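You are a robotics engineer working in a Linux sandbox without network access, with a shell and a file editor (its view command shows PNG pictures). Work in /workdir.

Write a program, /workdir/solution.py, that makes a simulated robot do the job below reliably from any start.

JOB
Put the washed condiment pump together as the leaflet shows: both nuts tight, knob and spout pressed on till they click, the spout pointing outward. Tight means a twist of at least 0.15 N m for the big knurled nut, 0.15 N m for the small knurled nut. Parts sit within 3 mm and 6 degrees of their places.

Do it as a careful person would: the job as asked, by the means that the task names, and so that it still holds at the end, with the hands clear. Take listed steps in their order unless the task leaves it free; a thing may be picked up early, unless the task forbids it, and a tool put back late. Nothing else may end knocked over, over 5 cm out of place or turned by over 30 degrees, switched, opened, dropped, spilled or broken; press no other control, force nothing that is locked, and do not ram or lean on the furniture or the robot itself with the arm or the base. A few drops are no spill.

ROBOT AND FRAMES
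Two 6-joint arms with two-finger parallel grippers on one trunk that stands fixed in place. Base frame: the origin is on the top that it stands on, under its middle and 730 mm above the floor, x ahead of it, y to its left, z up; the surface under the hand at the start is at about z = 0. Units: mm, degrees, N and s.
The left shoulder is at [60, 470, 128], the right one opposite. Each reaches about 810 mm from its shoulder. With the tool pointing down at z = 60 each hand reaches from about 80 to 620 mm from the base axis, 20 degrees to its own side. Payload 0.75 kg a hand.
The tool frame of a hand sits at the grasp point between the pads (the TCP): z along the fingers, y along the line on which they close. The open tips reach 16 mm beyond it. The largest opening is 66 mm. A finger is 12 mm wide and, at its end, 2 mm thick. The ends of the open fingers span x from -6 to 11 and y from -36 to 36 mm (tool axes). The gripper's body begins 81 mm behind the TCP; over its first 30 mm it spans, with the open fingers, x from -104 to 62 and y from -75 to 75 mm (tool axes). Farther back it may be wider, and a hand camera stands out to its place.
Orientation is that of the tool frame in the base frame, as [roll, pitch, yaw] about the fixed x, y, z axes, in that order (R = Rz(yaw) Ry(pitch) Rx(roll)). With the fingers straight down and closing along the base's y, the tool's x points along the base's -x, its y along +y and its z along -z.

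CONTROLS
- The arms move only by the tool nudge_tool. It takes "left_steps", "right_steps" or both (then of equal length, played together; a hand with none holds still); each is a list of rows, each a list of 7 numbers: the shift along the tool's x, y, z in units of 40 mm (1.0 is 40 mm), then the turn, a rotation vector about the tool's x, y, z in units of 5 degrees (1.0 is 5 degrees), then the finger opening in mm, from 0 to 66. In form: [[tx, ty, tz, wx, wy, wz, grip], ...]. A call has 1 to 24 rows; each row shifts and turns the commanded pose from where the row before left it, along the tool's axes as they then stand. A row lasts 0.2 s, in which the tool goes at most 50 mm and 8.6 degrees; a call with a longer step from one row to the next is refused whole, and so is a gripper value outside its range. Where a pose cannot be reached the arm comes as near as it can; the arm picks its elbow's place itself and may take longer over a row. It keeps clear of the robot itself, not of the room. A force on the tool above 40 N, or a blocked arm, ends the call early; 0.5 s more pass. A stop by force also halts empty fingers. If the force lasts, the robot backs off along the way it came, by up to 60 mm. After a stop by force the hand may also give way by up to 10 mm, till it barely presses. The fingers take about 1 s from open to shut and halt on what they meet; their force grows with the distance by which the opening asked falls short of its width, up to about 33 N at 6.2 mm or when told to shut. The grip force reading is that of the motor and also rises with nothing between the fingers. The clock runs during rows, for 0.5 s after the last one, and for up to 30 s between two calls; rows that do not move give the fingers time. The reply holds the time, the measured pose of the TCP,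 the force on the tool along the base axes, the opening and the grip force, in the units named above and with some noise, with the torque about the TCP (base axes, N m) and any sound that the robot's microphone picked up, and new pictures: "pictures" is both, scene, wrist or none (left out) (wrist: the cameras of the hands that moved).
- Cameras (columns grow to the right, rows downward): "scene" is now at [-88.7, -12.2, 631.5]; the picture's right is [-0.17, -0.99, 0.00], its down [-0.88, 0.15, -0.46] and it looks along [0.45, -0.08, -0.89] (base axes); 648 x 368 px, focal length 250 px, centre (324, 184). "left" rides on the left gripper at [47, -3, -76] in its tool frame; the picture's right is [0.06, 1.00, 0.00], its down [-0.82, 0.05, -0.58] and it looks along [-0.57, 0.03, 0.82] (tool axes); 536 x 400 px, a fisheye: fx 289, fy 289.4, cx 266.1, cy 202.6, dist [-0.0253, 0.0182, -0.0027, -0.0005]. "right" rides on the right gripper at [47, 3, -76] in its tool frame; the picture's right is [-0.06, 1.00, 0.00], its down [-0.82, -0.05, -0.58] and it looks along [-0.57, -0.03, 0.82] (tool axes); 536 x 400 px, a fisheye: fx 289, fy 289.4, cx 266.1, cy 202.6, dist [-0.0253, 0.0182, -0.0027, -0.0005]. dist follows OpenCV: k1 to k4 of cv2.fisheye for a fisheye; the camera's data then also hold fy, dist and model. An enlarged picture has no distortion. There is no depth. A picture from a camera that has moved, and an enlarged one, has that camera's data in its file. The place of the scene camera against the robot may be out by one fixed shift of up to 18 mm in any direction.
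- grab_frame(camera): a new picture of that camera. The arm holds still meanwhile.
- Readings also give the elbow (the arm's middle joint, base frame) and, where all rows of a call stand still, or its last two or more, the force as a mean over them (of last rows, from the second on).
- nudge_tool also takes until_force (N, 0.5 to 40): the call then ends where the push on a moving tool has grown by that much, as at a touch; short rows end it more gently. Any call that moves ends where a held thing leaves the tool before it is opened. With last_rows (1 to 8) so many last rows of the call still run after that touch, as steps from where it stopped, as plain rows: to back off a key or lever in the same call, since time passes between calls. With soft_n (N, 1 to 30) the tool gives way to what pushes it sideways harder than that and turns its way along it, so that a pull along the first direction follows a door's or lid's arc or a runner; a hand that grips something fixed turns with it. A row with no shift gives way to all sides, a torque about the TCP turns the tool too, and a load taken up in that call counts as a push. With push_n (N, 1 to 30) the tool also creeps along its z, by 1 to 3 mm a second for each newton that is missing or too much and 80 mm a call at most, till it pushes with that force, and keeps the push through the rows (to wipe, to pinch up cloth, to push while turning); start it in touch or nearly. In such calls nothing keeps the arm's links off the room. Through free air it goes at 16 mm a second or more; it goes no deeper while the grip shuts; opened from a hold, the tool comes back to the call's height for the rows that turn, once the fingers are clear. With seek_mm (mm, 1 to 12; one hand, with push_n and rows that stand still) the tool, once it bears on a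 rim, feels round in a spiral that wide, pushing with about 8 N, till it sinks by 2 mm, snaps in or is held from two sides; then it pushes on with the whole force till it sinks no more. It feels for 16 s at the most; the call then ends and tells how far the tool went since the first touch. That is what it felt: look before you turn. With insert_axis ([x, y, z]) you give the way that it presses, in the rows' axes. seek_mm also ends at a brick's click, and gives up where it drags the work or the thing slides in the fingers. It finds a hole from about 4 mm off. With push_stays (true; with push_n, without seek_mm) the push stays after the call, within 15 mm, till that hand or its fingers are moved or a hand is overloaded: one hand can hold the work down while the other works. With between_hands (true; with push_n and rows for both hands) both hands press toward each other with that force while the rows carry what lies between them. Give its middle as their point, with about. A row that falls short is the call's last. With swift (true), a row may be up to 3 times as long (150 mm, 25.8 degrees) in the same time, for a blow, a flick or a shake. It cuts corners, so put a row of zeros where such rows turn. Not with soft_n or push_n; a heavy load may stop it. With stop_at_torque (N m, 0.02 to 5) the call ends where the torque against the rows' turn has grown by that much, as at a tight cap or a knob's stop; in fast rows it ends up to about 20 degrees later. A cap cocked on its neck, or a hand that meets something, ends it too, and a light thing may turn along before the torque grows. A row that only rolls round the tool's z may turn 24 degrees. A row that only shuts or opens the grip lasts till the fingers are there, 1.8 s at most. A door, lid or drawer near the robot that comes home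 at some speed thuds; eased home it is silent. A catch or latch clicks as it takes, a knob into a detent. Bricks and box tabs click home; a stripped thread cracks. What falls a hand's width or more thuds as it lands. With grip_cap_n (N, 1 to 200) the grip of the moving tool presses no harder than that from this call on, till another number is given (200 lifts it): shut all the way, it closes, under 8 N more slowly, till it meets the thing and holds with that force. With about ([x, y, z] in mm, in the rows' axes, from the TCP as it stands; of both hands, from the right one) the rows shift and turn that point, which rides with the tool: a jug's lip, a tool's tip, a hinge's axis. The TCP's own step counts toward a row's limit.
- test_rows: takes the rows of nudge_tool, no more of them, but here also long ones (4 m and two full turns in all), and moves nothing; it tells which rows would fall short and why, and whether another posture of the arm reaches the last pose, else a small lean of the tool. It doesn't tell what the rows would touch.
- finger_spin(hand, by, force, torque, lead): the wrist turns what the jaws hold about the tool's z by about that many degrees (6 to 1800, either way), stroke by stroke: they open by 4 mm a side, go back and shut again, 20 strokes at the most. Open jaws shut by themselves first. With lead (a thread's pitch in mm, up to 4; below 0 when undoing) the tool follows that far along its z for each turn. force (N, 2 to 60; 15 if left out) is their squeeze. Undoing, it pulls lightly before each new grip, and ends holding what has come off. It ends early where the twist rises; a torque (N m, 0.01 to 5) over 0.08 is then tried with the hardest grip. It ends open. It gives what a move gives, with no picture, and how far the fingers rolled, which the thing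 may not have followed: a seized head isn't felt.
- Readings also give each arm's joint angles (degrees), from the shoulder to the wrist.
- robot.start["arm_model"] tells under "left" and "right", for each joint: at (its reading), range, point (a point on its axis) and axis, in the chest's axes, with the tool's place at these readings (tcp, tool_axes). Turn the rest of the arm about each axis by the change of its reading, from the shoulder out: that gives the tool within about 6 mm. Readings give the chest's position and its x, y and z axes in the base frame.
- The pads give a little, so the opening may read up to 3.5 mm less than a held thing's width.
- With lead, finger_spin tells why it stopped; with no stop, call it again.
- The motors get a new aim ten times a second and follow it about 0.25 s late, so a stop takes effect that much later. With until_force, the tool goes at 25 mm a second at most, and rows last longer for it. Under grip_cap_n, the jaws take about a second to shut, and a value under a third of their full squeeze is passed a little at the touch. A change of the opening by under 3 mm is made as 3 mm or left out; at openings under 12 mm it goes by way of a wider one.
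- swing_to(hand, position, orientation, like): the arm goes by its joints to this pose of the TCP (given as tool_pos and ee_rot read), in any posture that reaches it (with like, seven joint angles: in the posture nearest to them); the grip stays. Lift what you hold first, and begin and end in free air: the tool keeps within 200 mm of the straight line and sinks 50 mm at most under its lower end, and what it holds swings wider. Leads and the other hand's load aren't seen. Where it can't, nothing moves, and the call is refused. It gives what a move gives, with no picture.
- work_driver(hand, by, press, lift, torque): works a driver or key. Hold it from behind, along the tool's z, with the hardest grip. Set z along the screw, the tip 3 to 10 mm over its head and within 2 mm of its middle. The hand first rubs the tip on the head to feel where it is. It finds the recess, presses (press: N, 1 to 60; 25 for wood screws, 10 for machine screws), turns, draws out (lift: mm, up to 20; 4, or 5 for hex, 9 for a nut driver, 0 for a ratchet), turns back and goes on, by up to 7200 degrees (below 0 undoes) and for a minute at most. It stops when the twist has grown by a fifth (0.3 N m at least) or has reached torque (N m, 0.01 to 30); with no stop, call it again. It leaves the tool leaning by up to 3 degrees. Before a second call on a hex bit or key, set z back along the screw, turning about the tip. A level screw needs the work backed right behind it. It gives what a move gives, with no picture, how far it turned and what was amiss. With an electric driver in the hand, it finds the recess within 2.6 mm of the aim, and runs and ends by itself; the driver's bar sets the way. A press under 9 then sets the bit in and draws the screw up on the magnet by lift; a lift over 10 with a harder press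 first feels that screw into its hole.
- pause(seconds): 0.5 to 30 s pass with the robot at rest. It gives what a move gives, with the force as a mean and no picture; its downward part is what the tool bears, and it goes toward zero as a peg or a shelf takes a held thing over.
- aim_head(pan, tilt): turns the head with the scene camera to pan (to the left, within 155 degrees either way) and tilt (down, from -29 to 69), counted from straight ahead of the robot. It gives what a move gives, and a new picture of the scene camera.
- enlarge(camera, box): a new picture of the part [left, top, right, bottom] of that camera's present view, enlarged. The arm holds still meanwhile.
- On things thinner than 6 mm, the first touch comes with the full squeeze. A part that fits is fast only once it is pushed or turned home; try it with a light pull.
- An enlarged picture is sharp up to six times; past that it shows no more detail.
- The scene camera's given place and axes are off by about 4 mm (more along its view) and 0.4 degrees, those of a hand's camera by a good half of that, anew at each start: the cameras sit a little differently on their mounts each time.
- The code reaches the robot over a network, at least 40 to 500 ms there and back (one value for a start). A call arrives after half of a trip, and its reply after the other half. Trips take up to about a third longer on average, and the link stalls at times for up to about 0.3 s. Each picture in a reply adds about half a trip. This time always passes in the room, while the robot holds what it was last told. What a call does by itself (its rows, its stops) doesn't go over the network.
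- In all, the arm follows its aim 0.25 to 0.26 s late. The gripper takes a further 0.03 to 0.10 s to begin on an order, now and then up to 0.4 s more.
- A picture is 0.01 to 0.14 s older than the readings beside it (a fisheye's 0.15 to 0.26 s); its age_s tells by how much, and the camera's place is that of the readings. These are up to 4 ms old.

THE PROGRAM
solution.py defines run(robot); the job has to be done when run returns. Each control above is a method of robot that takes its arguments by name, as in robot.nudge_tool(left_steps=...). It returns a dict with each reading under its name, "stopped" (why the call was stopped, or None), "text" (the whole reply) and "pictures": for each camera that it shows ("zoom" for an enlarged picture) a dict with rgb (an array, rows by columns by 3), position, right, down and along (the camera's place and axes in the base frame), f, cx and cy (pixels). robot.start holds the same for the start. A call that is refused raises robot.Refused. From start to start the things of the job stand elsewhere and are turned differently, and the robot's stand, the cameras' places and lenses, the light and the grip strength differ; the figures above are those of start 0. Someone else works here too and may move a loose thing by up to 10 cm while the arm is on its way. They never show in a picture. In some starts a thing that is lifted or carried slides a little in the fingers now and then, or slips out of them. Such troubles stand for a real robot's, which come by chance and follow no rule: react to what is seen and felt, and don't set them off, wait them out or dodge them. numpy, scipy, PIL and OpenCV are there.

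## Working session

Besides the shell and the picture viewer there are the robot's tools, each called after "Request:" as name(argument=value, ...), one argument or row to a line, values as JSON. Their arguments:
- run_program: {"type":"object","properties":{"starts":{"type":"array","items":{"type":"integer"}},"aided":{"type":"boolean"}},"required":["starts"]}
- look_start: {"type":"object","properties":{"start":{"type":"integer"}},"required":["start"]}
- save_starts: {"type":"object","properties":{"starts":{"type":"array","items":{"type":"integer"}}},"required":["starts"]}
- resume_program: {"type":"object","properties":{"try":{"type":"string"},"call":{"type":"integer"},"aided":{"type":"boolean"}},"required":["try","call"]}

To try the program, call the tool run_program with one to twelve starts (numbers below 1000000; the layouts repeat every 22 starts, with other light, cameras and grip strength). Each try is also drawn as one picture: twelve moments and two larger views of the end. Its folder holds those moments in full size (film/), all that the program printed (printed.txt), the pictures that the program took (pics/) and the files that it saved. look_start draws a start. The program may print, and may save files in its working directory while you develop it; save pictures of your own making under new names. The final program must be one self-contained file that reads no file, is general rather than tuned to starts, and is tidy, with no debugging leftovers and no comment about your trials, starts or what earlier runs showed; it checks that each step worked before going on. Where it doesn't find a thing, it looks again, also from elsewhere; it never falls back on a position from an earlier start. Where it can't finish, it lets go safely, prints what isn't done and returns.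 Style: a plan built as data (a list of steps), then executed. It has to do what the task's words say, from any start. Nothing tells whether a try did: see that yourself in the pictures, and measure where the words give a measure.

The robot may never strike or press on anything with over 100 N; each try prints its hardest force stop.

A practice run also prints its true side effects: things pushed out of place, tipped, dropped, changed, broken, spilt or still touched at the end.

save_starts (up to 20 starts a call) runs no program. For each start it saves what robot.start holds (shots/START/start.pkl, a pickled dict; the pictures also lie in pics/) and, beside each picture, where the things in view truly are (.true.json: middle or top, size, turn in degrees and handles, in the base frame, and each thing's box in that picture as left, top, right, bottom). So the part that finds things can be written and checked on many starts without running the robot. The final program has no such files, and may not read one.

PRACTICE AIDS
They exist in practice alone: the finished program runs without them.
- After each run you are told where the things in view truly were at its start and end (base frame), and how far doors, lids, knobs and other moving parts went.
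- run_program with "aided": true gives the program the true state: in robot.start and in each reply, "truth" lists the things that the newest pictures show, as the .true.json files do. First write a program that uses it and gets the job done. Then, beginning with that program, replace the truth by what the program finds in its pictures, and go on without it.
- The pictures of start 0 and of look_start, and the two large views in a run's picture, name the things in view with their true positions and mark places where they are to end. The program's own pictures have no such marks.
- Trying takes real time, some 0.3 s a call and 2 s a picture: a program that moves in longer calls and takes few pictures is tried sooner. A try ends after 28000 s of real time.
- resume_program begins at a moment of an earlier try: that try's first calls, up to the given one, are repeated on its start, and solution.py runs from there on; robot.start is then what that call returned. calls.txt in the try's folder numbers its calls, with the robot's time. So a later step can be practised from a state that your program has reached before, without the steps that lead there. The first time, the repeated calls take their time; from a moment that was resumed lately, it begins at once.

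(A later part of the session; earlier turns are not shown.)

Request:
run_program(
  starts=[40,36,22,23,26,27,30,33,34,35,37,38],
)

```text
start 40: the program ran to its end; ended at 1221 s after 562 calls; force stops 0; side effects: none; picture: runs/057_start40/film.png
truly, at the start (base frame, mm): pump body middle [344.0, -170.0, 64.0], turned -90.0 degrees; inlet ball middle [242.0, -163.0, 10.0], turned 170.0 degrees; outlet ball middle [373.0, -58.0, 7.0], turned -153.0 degrees; spring middle [428.0, 194.0, 14.0], turned 2.0 degrees; plunger middle [584.0, 150.0, 11.0], turned -88.0 degrees; cover plate middle [448.0, -390.0, 24.0], turned -89.0 degrees; portion collar middle [253.0, -294.0, 12.0], turned -32.0 degrees; portion collar middle [199.0, -143.0, 8.0], turned -179.0 degrees; big knurled nut middle [152.0, -321.0, 11.0], turned -18.0 degrees; small knurled nut middle [308.0, -334.0, 15.0], turned 31.0 degrees; plunger knob middle [313.0, -414.0, 21.0], turned 53.0 degrees; pump spout middle [458.0, -108.0, 17.0], turned 146.0 degrees; divider middle [334.0, 380.0, 36.0], turned -90.0 degrees; dispenser lid middle [439.0, 540.0, 18.0], turned -90.0 degrees; divider middle [334.0, 347.0, 36.0], turned -90.0 degrees; leaflet middle [607.0, 540.0, 133.0], turned -90.0 degrees
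truly, at the end (base frame, mm): pump body middle [343.0, -171.0, 64.0], turned -90.0 degrees; outlet ball middle [343.0, -209.0, 124.0], turned 26.0 degrees; plunger middle [343.0, -138.0, 125.0], turned 52.0 degrees; cover plate middle [343.0, -172.0, 89.0], turned -90.0 degrees; portion collar middle [343.0, -137.0, 136.0], turned -107.0 degrees; portion collar middle [343.0, -138.0, 121.0], turned 166.0 degrees; big knurled nut middle [343.0, -138.0, 103.0], turned 101.0 degrees; small knurled nut middle [343.0, -208.0, 100.0], turned 6.0 degrees; plunger knob middle [343.0, -138.0, 177.0], turned 68.0 degrees; pump spout middle [343.0, -235.0, 135.0], turned -89.0 degrees; divider middle [334.0, 380.0, 36.0], turned -90.0 degrees; label dispenser middle [304.0, 540.0, 35.0], turned -90.0 degrees; divider middle [334.0, 347.0, 36.0], turned -90.0 degrees; drying board middle [374.0, -391.0, 10.0], turned -89.0 degrees; divider middle [334.0, 314.0, 36.0], turned -90.0 degrees; dispenser lid middle [439.0, 540.0, 18.0], turned -90.0 degrees
put the first collar on the rod: the first collar is not where it was
The pump is put together.

start 36: the program ran to its end; ended at 997 s after 543 calls; force stops 0; side effects: none; picture: runs/057_start36/film.png
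truly, at the start (base frame, mm): pump body middle [352.0, -171.0, 64.0], turned -74.0 degrees; inlet ball middle [109.0, -83.0, 10.0], turned -116.0 degrees; outlet ball middle [439.0, -102.0, 7.0], turned 166.0 degrees; spring middle [483.0, -42.0, 14.0], turned 90.0 degrees; plunger middle [489.0, 134.0, 49.0], turned 158.0 degrees; cover plate middle [425.0, -376.0, 24.0], turned -91.0 degrees; portion collar middle [222.0, -230.0, 8.0], turned 27.0 degrees; portion collar middle [196.0, -114.0, 8.0], turned -66.0 degrees; big knurled nut middle [450.0, -175.0, 11.0], turned 77.0 degrees; small knurled nut middle [200.0, -398.0, 7.0], turned -147.0 degrees; plunger knob middle [240.0, -499.0, 13.0], turned 178.0 degrees; pump spout middle [321.0, -29.0, 21.0], turned 117.0 degrees; divider middle [334.0, 379.0, 36.0], turned -90.0 degrees; dispenser lid middle [439.0, 540.0, 18.0], turned -90.0 degrees; divider middle [334.0, 346.0, 36.0], turned -90.0 degrees; label dispenser middle [304.0, 540.0, 35.0], turned -90.0 degrees
truly, at the end (base frame, mm): pump body middle [351.0, -171.0, 64.0], turned -74.0 degrees; spring middle [341.0, -139.0, 47.0], turned -58.0 degrees; plunger middle [342.0, -139.0, 125.0], turned 54.0 degrees; cover plate middle [351.0, -172.0, 89.0], turned -74.0 degrees; portion collar middle [342.0, -139.0, 136.0], turned 162.0 degrees; portion collar middle [342.0, -139.0, 121.0], turned 69.0 degrees; big knurled nut middle [342.0, -140.0, 103.0], turned -64.0 degrees; small knurled nut middle [362.0, -207.0, 100.0], turned 169.0 degrees; plunger knob middle [342.0, -139.0, 177.0], turned -16.0 degrees; pump spout middle [369.0, -233.0, 135.0], turned -75.0 degrees; divider middle [334.0, 379.0, 36.0], turned -90.0 degrees; label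 dispenser middle [304.0, 540.0, 35.0], turned -90.0 degrees; divider middle [334.0, 346.0, 36.0], turned -90.0 degrees; dispenser lid middle [439.0, 540.0, 18.0], turned -90.0 degrees; divider middle [334.0, 313.0, 36.0], turned -90.0 degrees; drying board middle [351.0, -374.0, 10.0], turned -91.0 degrees
put the spout on the riser: the right arm was stopped in row 6 (right hand): the held thing left the tool; the commanded pose is now the measured one
The pump is put together.

start 22: the program ran to its end; ended at 1130 s after 500 calls; force stops 0; side effects: none; picture: runs/057_start22/film.png
truly, at the start (base frame, mm): pump body middle [363.0, -208.0, 64.0], turned -5.0 degrees; inlet ball middle [406.0, -9.0, 18.0], turned 36.0 degrees; outlet ball middle [464.0, -43.0, 7.0], turned -135.0 degrees; spring middle [428.0, 75.0, 37.0], turned -17.0 degrees; plunger middle [116.0, 1.0, 49.0], turned -24.0 degrees; cover plate middle [451.0, -407.0, 24.0], turned -91.0 degrees; portion collar middle [267.0, -455.0, 16.0], turned 30.0 degrees; portion collar middle [467.0, -265.0, 8.0], turned 19.0 degrees; big knurled nut middle [231.0, -126.0, 11.0], turned -151.0 degrees; small knurled nut middle [331.0, -313.0, 15.0], turned -177.0 degrees; plunger knob middle [212.0, -224.0, 13.0], turned 66.0 degrees; pump spout middle [511.0, 120.0, 17.0], turned 95.0 degrees; divider middle [334.0, 379.0, 36.0], turned -90.0 degrees; dispenser lid middle [439.0, 540.0, 18.0], turned -90.0 degrees; drying board middle [377.0, -406.0, 10.0], turned -91.0 degrees; divider middle [334.0, 346.0, 36.0], turned -90.0 degrees
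truly, at the end (base frame, mm): pump body middle [363.0, -208.0, 64.0], turned -5.0 degrees; plunger middle [330.0, -206.0, 125.0], turned -74.0 degrees; cover plate middle [364.0, -208.0, 89.0], turned -5.0 degrees; portion collar middle [330.0, -206.0, 121.0], turned 114.0 degrees; portion collar middle [330.0, -206.0, 136.0], turned -31.0 degrees; big knurled nut middle [330.0, -206.0, 103.0], turned -68.0 degrees; small knurled nut middle [400.0, -211.0, 100.0], turned 78.0 degrees; plunger knob middle [330.0, -206.0, 177.0], turned 136.0 degrees; pump spout middle [427.0, -214.0, 135.0], turned -5.0 degrees; divider middle [334.0, 379.0, 36.0], turned -90.0 degrees; label dispenser middle [304.0, 540.0, 35.0], turned -90.0 degrees; divider middle [334.0, 346.0, 36.0], turned -90.0 degrees; drying board middle [377.0, -406.0, 10.0], turned -91.0 degrees; divider middle [334.0, 313.0, 36.0], turned -90.0 degrees; dispenser lid middle [439.0, 540.0, 18.0], turned -90.0 degrees; divider middle [334.0, 280.0, 36.0], turned -90.0 degrees
The pump is put together.

start 23: the program ran to its end; ended at 1319 s after 700 calls; force stops 0; side effects: none; picture: runs/057_start23/film.png
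truly, at the start (base frame, mm): pump body middle [254.0, -155.0, 64.0], turned -93.0 degrees; inlet ball middle [49.0, -101.0, 10.0], turned -164.0 degrees; outlet ball middle [309.0, -61.0, 7.0], turned -172.0 degrees; spring middle [258.0, -260.0, 29.0], turned -168.0 degrees; plunger middle [202.0, -26.0, 57.0], turned -40.0 degrees; cover plate middle [390.0, -392.0, 24.0], turned -91.0 degrees; portion collar middle [389.0, -261.0, 8.0], turned -141.0 degrees; portion collar middle [328.0, -221.0, 8.0], turned 82.0 degrees; big knurled nut middle [215.0, -498.0, 16.0], turned 178.0 degrees; small knurled nut middle [125.0, -242.0, 7.0], turned 138.0 degrees; plunger knob middle [361.0, -165.0, 13.0], turned -177.0 degrees; pump spout middle [460.0, 120.0, 17.0], turned 157.0 degrees; dispenser lid middle [389.0, 540.0, 18.0], turned -90.0 degrees; leaflet middle [558.0, 540.0, 133.0], turned -90.0 degrees; divider middle [284.0, 379.0, 36.0], turned -90.0 degrees; drying board middle [316.0, -391.0, 10.0], turned -91.0 degrees
truly, at the end (base frame, mm): pump body middle [252.0, -158.0, 64.0], turned -93.0 degrees; cover plate middle [251.0, -158.0, 89.0], turned -93.0 degrees; portion collar middle [254.0, -125.0, 121.0], turned 79.0 degrees; portion collar middle [254.0, -124.0, 136.0], turned 18.0 degrees; big knurled nut middle [254.0, -125.0, 103.0], turned -18.0 degrees; small knurled nut middle [250.0, -195.0, 100.0], turned -8.0 degrees; plunger knob middle [254.0, -124.0, 177.0], turned -76.0 degrees; pump spout middle [248.0, -221.0, 135.0], turned -94.0 degrees; divider middle [284.0, 379.0, 36.0], turned -90.0 degrees; dispenser lid middle [389.0, 540.0, 18.0], turned -90.0 degrees; divider middle [284.0, 346.0, 36.0], turned -90.0 degrees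; label dispenser middle [254.0, 540.0, 35.0], turned -90.0 degrees; drying board middle [316.0, -391.0, 10.0], turned -91.0 degrees; leaflet middle [558.0, 540.0, 133.0], turned -90.0 degrees; divider middle [284.0, 313.0, 36.0], turned -90.0 degrees; divider middle [284.0, 280.0, 36.0], turned -90.0 degrees
put the outlet ball into the riser: the right arm was stopped in row 9 (right hand): the held thing left the tool; the commanded pose is now the measured one
put the spout on the riser: the left arm is held up
put the spout on the riser: the left arm is held up
put the spout on the riser: the left arm is held up
The pump is put together.

start 26: the program ran to its end; ended at 1162 s after 572 calls; force stops 0; side effects: none; picture: runs/057_start26/film.png
truly, at the start (base frame, mm): pump body middle [175.0, -127.0, 64.0], turned 92.0 degrees; inlet ball middle [548.0, 92.0, 10.0], turned -87.0 degrees; outlet ball middle [430.0, -121.0, 7.0], turned 79.0 degrees; spring middle [345.0, -98.0, 29.0], turned 129.0 degrees; plunger middle [420.0, 201.0, 49.0], turned 132.0 degrees; cover plate middle [373.0, -398.0, 24.0], turned -88.0 degrees; portion collar middle [396.0, -165.0, 8.0], turned -86.0 degrees; portion collar middle [314.0, -296.0, 12.0], turned -165.0 degrees; big knurled nut middle [235.0, -250.0, 11.0], turned -33.0 degrees; small knurled nut middle [341.0, -168.0, 7.0], turned -162.0 degrees; plunger knob middle [546.0, -449.0, 13.0], turned 64.0 degrees; pump spout middle [401.0, 33.0, 19.0], turned 87.0 degrees; peg board middle [344.0, 35.0, 16.0], turned -90.0 degrees; drying board middle [299.0, -401.0, 10.0], turned -88.0 degrees; divider middle [334.0, 215.0, 36.0], turned -90.0 degrees; divider middle [334.0, 248.0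, 36.0], turned -90.0 degrees
truly, at the end (base frame, mm): pump body middle [174.0, -133.0, 64.0], turned 90.0 degrees; outlet ball middle [174.0, -96.0, 124.0], turned -26.0 degrees; plunger middle [174.0, -166.0, 125.0], turned 146.0 degrees; cover plate middle [174.0, -133.0, 89.0], turned 90.0 degrees; portion collar middle [174.0, -166.0, 121.0], turned 169.0 degrees; portion collar middle [174.0, -166.0, 136.0], turned 154.0 degrees; big knurled nut middle [174.0, -166.0, 103.0], turned -166.0 degrees; small knurled nut middle [174.0, -96.0, 100.0], turned -170.0 degrees; plunger knob middle [174.0, -166.0, 177.0], turned 4.0 degrees; pump spout middle [174.0, -69.0, 135.0], turned 89.0 degrees; divider middle [334.0, 380.0, 36.0], turned -90.0 degrees; label dispenser middle [304.0, 540.0, 35.0], turned -90.0 degrees; divider middle [334.0, 347.0, 36.0], turned -90.0 degrees; drying board middle [299.0, -401.0, 10.0], turned -88.0 degrees; divider middle [334.0, 314.0, 36.0], turned -90.0 degrees; dispenser lid middle [439.0, 540.0, 18.0], turned -90.0 degrees
The pump is put together.

start 27: the program ran to its end; ended at 860 s after 480 calls; force stops 0; side effects: none; picture: runs/057_start27/film.png
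truly, at the start (base frame, mm): pump body middle [360.0, -181.0, 64.0], turned 160.0 degrees; inlet ball middle [291.0, 115.0, 18.0], turned -104.0 degrees; outlet ball middle [161.0, 51.0, 7.0], turned 84.0 degrees; spring middle [307.0, -81.0, 29.0], turned -144.0 degrees; plunger middle [170.0, -130.0, 49.0], turned 74.0 degrees; cover plate middle [417.0, -376.0, 24.0], turned -88.0 degrees; portion collar middle [175.0, -343.0, 8.0], turned 110.0 degrees; portion collar middle [191.0, -394.0, 8.0], turned -81.0 degrees; big knurled nut middle [211.0, -457.0, 15.0], turned -48.0 degrees; small knurled nut middle [183.0, -194.0, 7.0], turned -49.0 degrees; plunger knob middle [347.0, -499.0, 13.0], turned -154.0 degrees; pump spout middle [288.0, -1.0, 19.0], turned -116.0 degrees; divider middle [334.0, 380.0, 36.0], turned -90.0 degrees; dispenser lid middle [439.0, 540.0, 18.0], turned -90.0 degrees; divider middle [334.0, 347.0, 36.0], turned -90.0 degrees; label dispenser middle [304.0, 540.0, 35.0], turned -90.0 degrees
truly, at the end (base frame, mm): pump body middle [359.0, -184.0, 64.0], turned 160.0 degrees; inlet ball middle [390.0, -195.0, 28.0], turned -140.0 degrees; plunger middle [389.0, -195.0, 125.0], turned 37.0 degrees; cover plate middle [358.0, -184.0, 89.0], turned 160.0 degrees; portion collar middle [390.0, -195.0, 121.0], turned -44.0 degrees; portion collar middle [389.0, -195.0, 136.0], turned 79.0 degrees; big knurled nut middle [390.0, -195.0, 103.0], turned 117.0 degrees; small knurled nut middle [324.0, -171.0, 100.0], turned -110.0 degrees; plunger knob middle [389.0, -195.0, 177.0], turned -85.0 degrees; pump spout middle [299.0, -162.0, 135.0], turned 160.0 degrees; divider middle [334.0, 380.0, 36.0], turned -90.0 degrees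; label dispenser middle [304.0, 540.0, 35.0], turned -90.0 degrees; divider middle [334.0, 347.0, 36.0], turned -90.0 degrees; divider middle [334.0, 314.0, 36.0], turned -90.0 degrees; dispenser lid middle [439.0, 540.0, 18.0], turned -90.0 degrees; drying board middle [343.0, -378.0, 10.0], turned -88.0 degrees
put the second collar on the rod: the hand would come too near the robot's body
The pump is put together.

start 30: the program ran to its end; ended at 870 s after 527 calls; force stops 0; side effects: none; picture: runs/057_start30/film.png
truly, at the start (base frame, mm): pump body middle [431.0, -140.0, 64.0], turned -96.0 degrees; inlet ball middle [314.0, 163.0, 10.0], turned 21.0 degrees; outlet ball middle [170.0, -34.0, 7.0], turned 37.0 degrees; spring middle [199.0, 100.0, 29.0], turned 68.0 degrees; plunger middle [391.0, 147.0, 49.0], turned 82.0 degrees; cover plate middle [418.0, -362.0, 24.0], turned -86.0 degrees; portion collar middle [277.0, -162.0, 8.0], turned 16.0 degrees; portion collar middle [270.0, -297.0, 16.0], turned -13.0 degrees; big knurled nut middle [171.0, -361.0, 11.0], turned 150.0 degrees; small knurled nut middle [331.0, -171.0, 7.0], turned -34.0 degrees; plunger knob middle [203.0, -158.0, 13.0], turned 127.0 degrees; pump spout middle [298.0, -94.0, 11.0], turned 55.0 degrees; peg board middle [344.0, 35.0, 16.0], turned -90.0 degrees; divider middle [334.0, 214.0, 36.0], turned -90.0 degrees; divider middle [334.0, 247.0, 36.0], turned -90.0 degrees; divider middle [334.0, 280.0, 36.0], turned -90.0 degrees
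truly, at the end (base frame, mm): pump body middle [427.0, -143.0, 64.0], turned -99.0 degrees; inlet ball middle [432.0, -112.0, 28.0], turned 42.0 degrees; outlet ball middle [421.0, -180.0, 124.0], turned -90.0 degrees; spring middle [432.0, -111.0, 47.0], turned 27.0 degrees; plunger middle [432.0, -110.0, 125.0], turned 88.0 degrees; cover plate middle [428.0, -142.0, 89.0], turned -99.0 degrees; portion collar middle [432.0, -110.0, 121.0], turned -99.0 degrees; portion collar middle [432.0, -110.0, 136.0], turned -114.0 degrees; big knurled nut middle [432.0, -110.0, 103.0], turned 10.0 degrees; small knurled nut middle [422.0, -179.0, 100.0], turned -37.0 degrees; plunger knob middle [432.0, -110.0, 177.0], turned -1.0 degrees; pump spout middle [418.0, -206.0, 135.0], turned -99.0 degrees; divider middle [334.0, 379.0, 36.0], turned -90.0 degrees; label dispenser middle [304.0, 540.0, 35.0], turned -90.0 degrees; divider middle [334.0, 346.0, 36.0], turned -90.0 degrees; dispenser lid middle [439.0, 540.0, 18.0], turned -90.0 degrees
put the big nut on the barrel: the right arm was stopped in row 6 (right hand): the held thing left the tool; the commanded pose is now the measured one
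put the big nut on the barrel: the big nut has slipped
put the big nut on the barrel: the right arm was stopped in row 6 (right hand): the held thing left the tool; the commanded pose is now the measured one
The pump is put together.

start 33: the program ran to its end; ended at 1095 s after 538 calls; force stops 0; side effects: none; picture: runs/057_start33/film.png
truly, at the start (base frame, mm): pump body middle [342.0, -180.0, 64.0], turned -90.0 degrees; inlet ball middle [195.0, 153.0, 10.0], turned 111.0 degrees; outlet ball middle [192.0, -150.0, 7.0], turned 159.0 degrees; spring middle [73.0, 82.0, 29.0], turned -140.0 degrees; plunger middle [165.0, -11.0, 49.0], turned 91.0 degrees; cover plate middle [418.0, -385.0, 24.0], turned -90.0 degrees; portion collar middle [437.0, -115.0, 8.0], turned -61.0 degrees; portion collar middle [477.0, -179.0, 8.0], turned 47.0 degrees; big knurled nut middle [281.0, -311.0, 19.0], turned 63.0 degrees; small knurled nut middle [185.0, -205.0, 7.0], turned 44.0 degrees; plunger knob middle [418.0, -503.0, 13.0], turned -142.0 degrees; pump spout middle [239.0, -158.0, 17.0], turned -81.0 degrees; divider middle [334.0, 380.0, 36.0], turned -90.0 degrees; dispenser lid middle [439.0, 540.0, 18.0], turned -90.0 degrees; divider middle [334.0, 347.0, 36.0], turned -90.0 degrees; label dispenser middle [304.0, 540.0, 35.0], turned -90.0 degrees
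truly, at the end (base frame, mm): pump body middle [341.0, -181.0, 64.0], turned -90.0 degrees; inlet ball middle [341.0, -148.0, 28.0], turned 82.0 degrees; plunger middle [341.0, -148.0, 125.0], turned 166.0 degrees; cover plate middle [341.0, -181.0, 89.0], turned -90.0 degrees; portion collar middle [341.0, -148.0, 136.0], turned 70.0 degrees; portion collar middle [341.0, -148.0, 121.0], turned 107.0 degrees; big knurled nut middle [341.0, -148.0, 103.0], turned 37.0 degrees; small knurled nut middle [341.0, -218.0, 100.0], turned 34.0 degrees; plunger knob middle [341.0, -148.0, 177.0], turned 22.0 degrees; pump spout middle [341.0, -245.0, 135.0], turned -91.0 degrees; divider middle [334.0, 380.0, 36.0], turned -90.0 degrees; label dispenser middle [304.0, 540.0, 35.0], turned -90.0 degrees; divider middle [334.0, 347.0, 36.0], turned -90.0 degrees; divider middle [334.0, 314.0, 36.0], turned -90.0 degrees; dispenser lid middle [439.0, 540.0, 18.0], turned -90.0 degrees; drying board middle [344.0, -385.0, 10.0], turned -90.0 degrees
The pump is put together.

start 34: the program ran to its end; ended at 1069 s after 563 calls; force stops 0; side effects: none; picture: runs/057_start34/film.png
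truly, at the start (base frame, mm): pump body middle [399.0, -200.0, 64.0], turned 36.0 degrees; inlet ball middle [450.0, 142.0, 10.0], turned -51.0 degrees; outlet ball middle [405.0, 204.0, 7.0], turned 14.0 degrees; spring middle [211.0, -110.0, 14.0], turned 177.0 degrees; plunger middle [215.0, 145.0, 49.0], turned 3.0 degrees; cover plate middle [418.0, -385.0, 24.0], turned -90.0 degrees; portion collar middle [265.0, -245.0, 8.0], turned 146.0 degrees; portion collar middle [268.0, -295.0, 16.0], turned -107.0 degrees; big knurled nut middle [190.0, -167.0, 11.0], turned -161.0 degrees; small knurled nut middle [134.0, -343.0, 7.0], turned 151.0 degrees; plunger knob middle [566.0, -432.0, 13.0], turned 137.0 degrees; pump spout middle [273.0, 59.0, 19.0], turned 10.0 degrees; divider middle [334.0, 380.0, 36.0], turned -90.0 degrees; dispenser lid middle [439.0, 540.0, 18.0], turned -90.0 degrees; divider middle [334.0, 347.0, 36.0], turned -90.0 degrees; label dispenser middle [304.0, 540.0, 35.0], turned -90.0 degrees
truly, at the end (base frame, mm): pump body middle [398.0, -203.0, 64.0], turned 38.0 degrees; outlet ball middle [428.0, -181.0, 124.0], turned 6.0 degrees; plunger middle [371.0, -223.0, 125.0], turned -36.0 degrees; cover plate middle [398.0, -202.0, 89.0], turned 37.0 degrees; portion collar middle [372.0, -223.0, 121.0], turned 123.0 degrees; portion collar middle [371.0, -223.0, 136.0], turned 22.0 degrees; big knurled nut middle [372.0, -223.0, 103.0], turned -122.0 degrees; small knurled nut middle [427.0, -181.0, 100.0], turned -23.0 degrees; plunger knob middle [371.0, -223.0, 177.0], turned 69.0 degrees; pump spout middle [449.0, -164.0, 135.0], turned 38.0 degrees; divider middle [334.0, 380.0, 36.0], turned -90.0 degrees; label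 dispenser middle [304.0, 540.0, 35.0], turned -90.0 degrees; divider middle [334.0, 347.0, 36.0], turned -90.0 degrees; drying board middle [344.0, -385.0, 10.0], turned -90.0 degrees; divider middle [334.0, 314.0, 36.0], turned -90.0 degrees; dispenser lid middle [439.0, 540.0, 18.0], turned -90.0 degrees
The pump is put together.

start 35: the program ran to its end; ended at 1377 s after 653 calls; force stops 0; side effects: none; picture: runs/057_start35/film.png
truly, at the start (base frame, mm): pump body middle [319.0, -139.0, 64.0], turned 148.0 degrees; inlet ball middle [481.0, 119.0, 10.0], turned -115.0 degrees; outlet ball middle [439.0, 196.0, 7.0], turned -51.0 degrees; spring middle [193.0, -12.0, 14.0], turned 89.0 degrees; plunger middle [448.0, -106.0, 49.0], turned 18.0 degrees; cover plate middle [418.0, -385.0, 24.0], turned -90.0 degrees; portion collar middle [453.0, -243.0, 8.0], turned -144.0 degrees; portion collar middle [246.0, -488.0, 12.0], turned 9.0 degrees; big knurled nut middle [156.0, -327.0, 11.0], turned -52.0 degrees; small knurled nut middle [177.0, -244.0, 7.0], turned 147.0 degrees; plunger knob middle [255.0, -368.0, 21.0], turned 86.0 degrees; pump spout middle [174.0, 95.0, 17.0], turned -160.0 degrees; divider middle [334.0, 380.0, 36.0], turned -90.0 degrees; dispenser lid middle [439.0, 540.0, 18.0], turned -90.0 degrees; divider middle [334.0, 347.0, 36.0], turned -90.0 degrees; leaflet middle [607.0, 540.0, 133.0], turned -90.0 degrees
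truly, at the end (base frame, mm): pump body middle [319.0, -139.0, 64.0], turned 147.0 degrees; outlet ball middle [288.0, -119.0, 124.0], turned 50.0 degrees; plunger middle [347.0, -157.0, 125.0], turned 13.0 degrees; cover plate middle [320.0, -139.0, 89.0], turned 147.0 degrees; portion collar middle [347.0, -157.0, 121.0], turned 49.0 degrees; portion collar middle [347.0, -157.0, 136.0], turned 173.0 degrees; big knurled nut middle [347.0, -157.0, 103.0], turned 38.0 degrees; small knurled nut middle [288.0, -119.0, 100.0], turned 128.0 degrees; plunger knob middle [347.0, -157.0, 177.0], turned -112.0 degrees; pump spout middle [265.0, -105.0, 135.0], turned 148.0 degrees; divider middle [334.0, 380.0, 36.0], turned -90.0 degrees; label dispenser middle [304.0, 540.0, 35.0], turned -90.0 degrees; divider middle [334.0, 347.0, 36.0], turned -90.0 degrees; divider middle [334.0, 314.0, 36.0], turned -90.0 degrees; drying board middle [344.0, -385.0, 10.0], turned -90.0 degrees; dispenser lid middle [439.0, 540.0, 18.0], turned -90.0 degrees
put the small nut on the riser: the right arm was stopped in row 6 (right hand): the held thing left the tool; the commanded pose is now the measured one
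put the small nut on the riser: the small nut does not go in
The pump is put together.

start 37: the program ran to its end; ended at 807 s after 448 calls; force stops 0; side effects: none; picture: runs/057_start37/film.png
truly, at the start (base frame, mm): pump body middle [277.0, -132.0, 64.0], turned 168.0 degrees; inlet ball middle [142.0, -170.0, 10.0], turned 83.0 degrees; outlet ball middle [311.0, 153.0, 7.0], turned -145.0 degrees; spring middle [451.0, -148.0, 29.0], turned 171.0 degrees; plunger middle [444.0, -237.0, 49.0], turned -130.0 degrees; cover plate middle [428.0, -395.0, 24.0], turned -88.0 degrees; portion collar middle [389.0, -114.0, 8.0], turned 68.0 degrees; portion collar middle [306.0, -345.0, 16.0], turned 67.0 degrees; big knurled nut middle [166.0, -275.0, 11.0], turned 145.0 degrees; small knurled nut middle [321.0, -224.0, 7.0], turned 105.0 degrees; plunger knob middle [246.0, -237.0, 13.0], turned -93.0 degrees; pump spout middle [373.0, 45.0, 19.0], turned 122.0 degrees; divider middle [334.0, 380.0, 36.0], turned -90.0 degrees; divider middle [334.0, 347.0, 36.0], turned -90.0 degrees; dispenser lid middle [439.0, 540.0, 18.0], turned -90.0 degrees; drying board middle [355.0, -398.0, 10.0], turned -88.0 degrees
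truly, at the end (base frame, mm): pump body middle [276.0, -134.0, 64.0], turned 168.0 degrees; outlet ball middle [240.0, -126.0, 124.0], turned -137.0 degrees; spring middle [310.0, -141.0, 47.0], turned -179.0 degrees; plunger middle [309.0, -141.0, 125.0], turned -128.0 degrees; cover plate middle [276.0, -135.0, 89.0], turned 168.0 degrees; portion collar middle [308.0, -142.0, 136.0], turned -31.0 degrees; portion collar middle [309.0, -142.0, 121.0], turned -139.0 degrees; big knurled nut middle [309.0, -141.0, 103.0], turned -132.0 degrees; small knurled nut middle [240.0, -127.0, 100.0], turned 82.0 degrees; plunger knob middle [309.0, -141.0, 177.0], turned -60.0 degrees; pump spout middle [214.0, -121.0, 135.0], turned 168.0 degrees; divider middle [334.0, 380.0, 36.0], turned -90.0 degrees; label dispenser middle [304.0, 540.0, 35.0], turned -90.0 degrees; divider middle [334.0, 347.0, 36.0], turned -90.0 degrees; divider middle [334.0, 314.0, 36.0], turned -90.0 degrees; dispenser lid middle [439.0, 540.0, 18.0], turned -90.0 degrees
The pump is put together.

start 38: the program ran to its end; ended at 1078 s after 542 calls; force stops 0; side effects: none; picture: runs/057_start38/film.png
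truly, at the start (base frame, mm): pump body middle [420.0, -140.0, 64.0], turned -8.0 degrees; inlet ball middle [385.0, 43.0, 18.0], turned -37.0 degrees; outlet ball middle [243.0, 58.0, 15.0], turned -72.0 degrees; spring middle [555.0, 90.0, 29.0], turned -23.0 degrees; plunger middle [495.0, 172.0, 49.0], turned -10.0 degrees; cover plate middle [442.0, -368.0, 24.0], turned -88.0 degrees; portion collar middle [312.0, -87.0, 8.0], turned 56.0 degrees; portion collar middle [264.0, -394.0, 16.0], turned 46.0 degrees; big knurled nut middle [307.0, -477.0, 16.0], turned 104.0 degrees; small knurled nut middle [150.0, -293.0, 7.0], turned -130.0 degrees; plunger knob middle [367.0, -391.0, 21.0], turned 88.0 degrees; pump spout middle [263.0, -92.0, 17.0], turned 67.0 degrees; peg board middle [344.0, 35.0, 16.0], turned -90.0 degrees; divider middle [334.0, 214.0, 36.0], turned -90.0 degrees; drying board middle [368.0, -371.0, 10.0], turned -88.0 degrees; divider middle [334.0, 247.0, 36.0], turned -90.0 degrees
truly, at the end (base frame, mm): pump body middle [419.0, -140.0, 64.0], turned -8.0 degrees; outlet ball middle [456.0, -145.0, 124.0], turned -125.0 degrees; plunger middle [387.0, -135.0, 125.0], turned -92.0 degrees; cover plate middle [420.0, -140.0, 89.0], turned -9.0 degrees; portion collar middle [387.0, -135.0, 121.0], turned 169.0 degrees; portion collar middle [387.0, -135.0, 136.0], turned 39.0 degrees; big knurled nut middle [387.0, -136.0, 103.0], turned -96.0 degrees; small knurled nut middle [456.0, -145.0, 100.0], turned 162.0 degrees; plunger knob middle [387.0, -135.0, 177.0], turned 111.0 degrees; pump spout middle [483.0, -149.0, 135.0], turned -8.0 degrees; divider middle [334.0, 379.0, 36.0], turned -90.0 degrees; label dispenser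 middle [304.0, 540.0, 35.0], turned -90.0 degrees; divider middle [334.0, 346.0, 36.0], turned -90.0 degrees; divider middle [334.0, 313.0, 36.0], turned -90.0 degrees; dispenser lid middle [439.0, 540.0, 18.0], turned -90.0 degrees; drying board middle [368.0, -371.0, 10.0], turned -88.0 degrees
The pump is put together.
```

```bash
cd /workdir; grep -h TEXT runs/057_*/log.txt | sed -E 's/^\[[0-9]+ [0-9]+s\] //; s/[-0-9.]+/N/g' | cut -c1-150 | sort | uniq -c | sort -rn | head -20; for s in 40 36 22 23 26 27 30 33 34 35 37 38; do echo "== $s"; awk '/STEP [68] /{p=1} /STEP [79] /{p=0; if(l)print l; l=""} p&&/ roll 2 /{l=l" "$9$10$11} p&&/roll 280 True/{l=l" | stop j6 "$7}' <(sed -E 's/\[ +/[/g; s/ +\]/]/g' runs/057_start$s/log.txt | sed -E 's/(roll 2 \w+ j6 [-0-9.]+) \[[-0-9.]+ +[-0-9.]+ +([-0-9.]+)\].*/\1 _ \2/'); done 2>&1 | cut -c1-200
```

```text
    630 TEXT grab_frame taken
    263 TEXT test_rows every row is in reach
     25 TEXT nudge_tool stopped in row N (right hand): the torque grew by the amount asked; the commanded pose is now the measured one
     24 TEXT nudge_tool heard: snap
      5 TEXT nudge_tool stopped in row N (right hand): the held thing left the tool; the commanded pose is now the measured one
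      4 TEXT nudge_tool heard: thud
      1 TEXT nudge_tool heard: thud, thud
== 40
 | stop j6 114.0 0.15 0.23 0.32
 | stop j6 130.3 -0.1 -0.11 -0.12 0.06 0.17 0.26 0.3 0.31
== 36
 | stop j6 119.7 0.09 0.25 0.3 0.28 0.41
 | stop j6 114.0 0.09 0.16 0.14 0.2 0.24 0.36
== 22
 | stop j6 111.9 -0.01 0.04 0.08 0.15 0.2 0.16 0.3 0.32
 | stop j6 128.3 0.1 0.36
== 23
 | stop j6 111.4 0.19 0.34
 | stop j6 130.5 0.41
== 26
 | stop j6 134.4 0.11 0.27 0.39
 | stop j6 131.5 0.06 0.38
== 27
 | stop j6 113.7 0.22 0.4
 | stop j6 114.6 0.08 0.32
== 30
 | stop j6 122.1 0.1 0.23 0.33
 | stop j6 130.1 0.05 0.12 0.12 0.16 0.21 0.28 0.31
== 33
 | stop j6 -137.5 0.06 0.09 0.16 0.16 0.25 0.28 0.29 0.36
 | stop j6 117.8 -0.01 0.25 0.37
== 34
 | stop j6 115.5 0.16 0.18 0.15 0.12 0.19 0.19 0.28 0.3 | stop j6 -135.9 -0.15 0.05 0.14 0.23 0.37
 | stop j6 114.8 0.04 0.32
== 35
 | stop j6 126.7 0.28 0.35
 | stop j6 114.4 0.04 0.26 0.39
== 37
 | stop j6 113.3 0.05 0.26 0.38
 | stop j6 111.3 0.17 0.37
== 38
 | stop j6 122.7 0.06 0.15 0.15 0.2 0.29 0.3 0.34
 | stop j6 114.6 0.06 0.09 0.12 0.15 0.17 0.26 0.32
```

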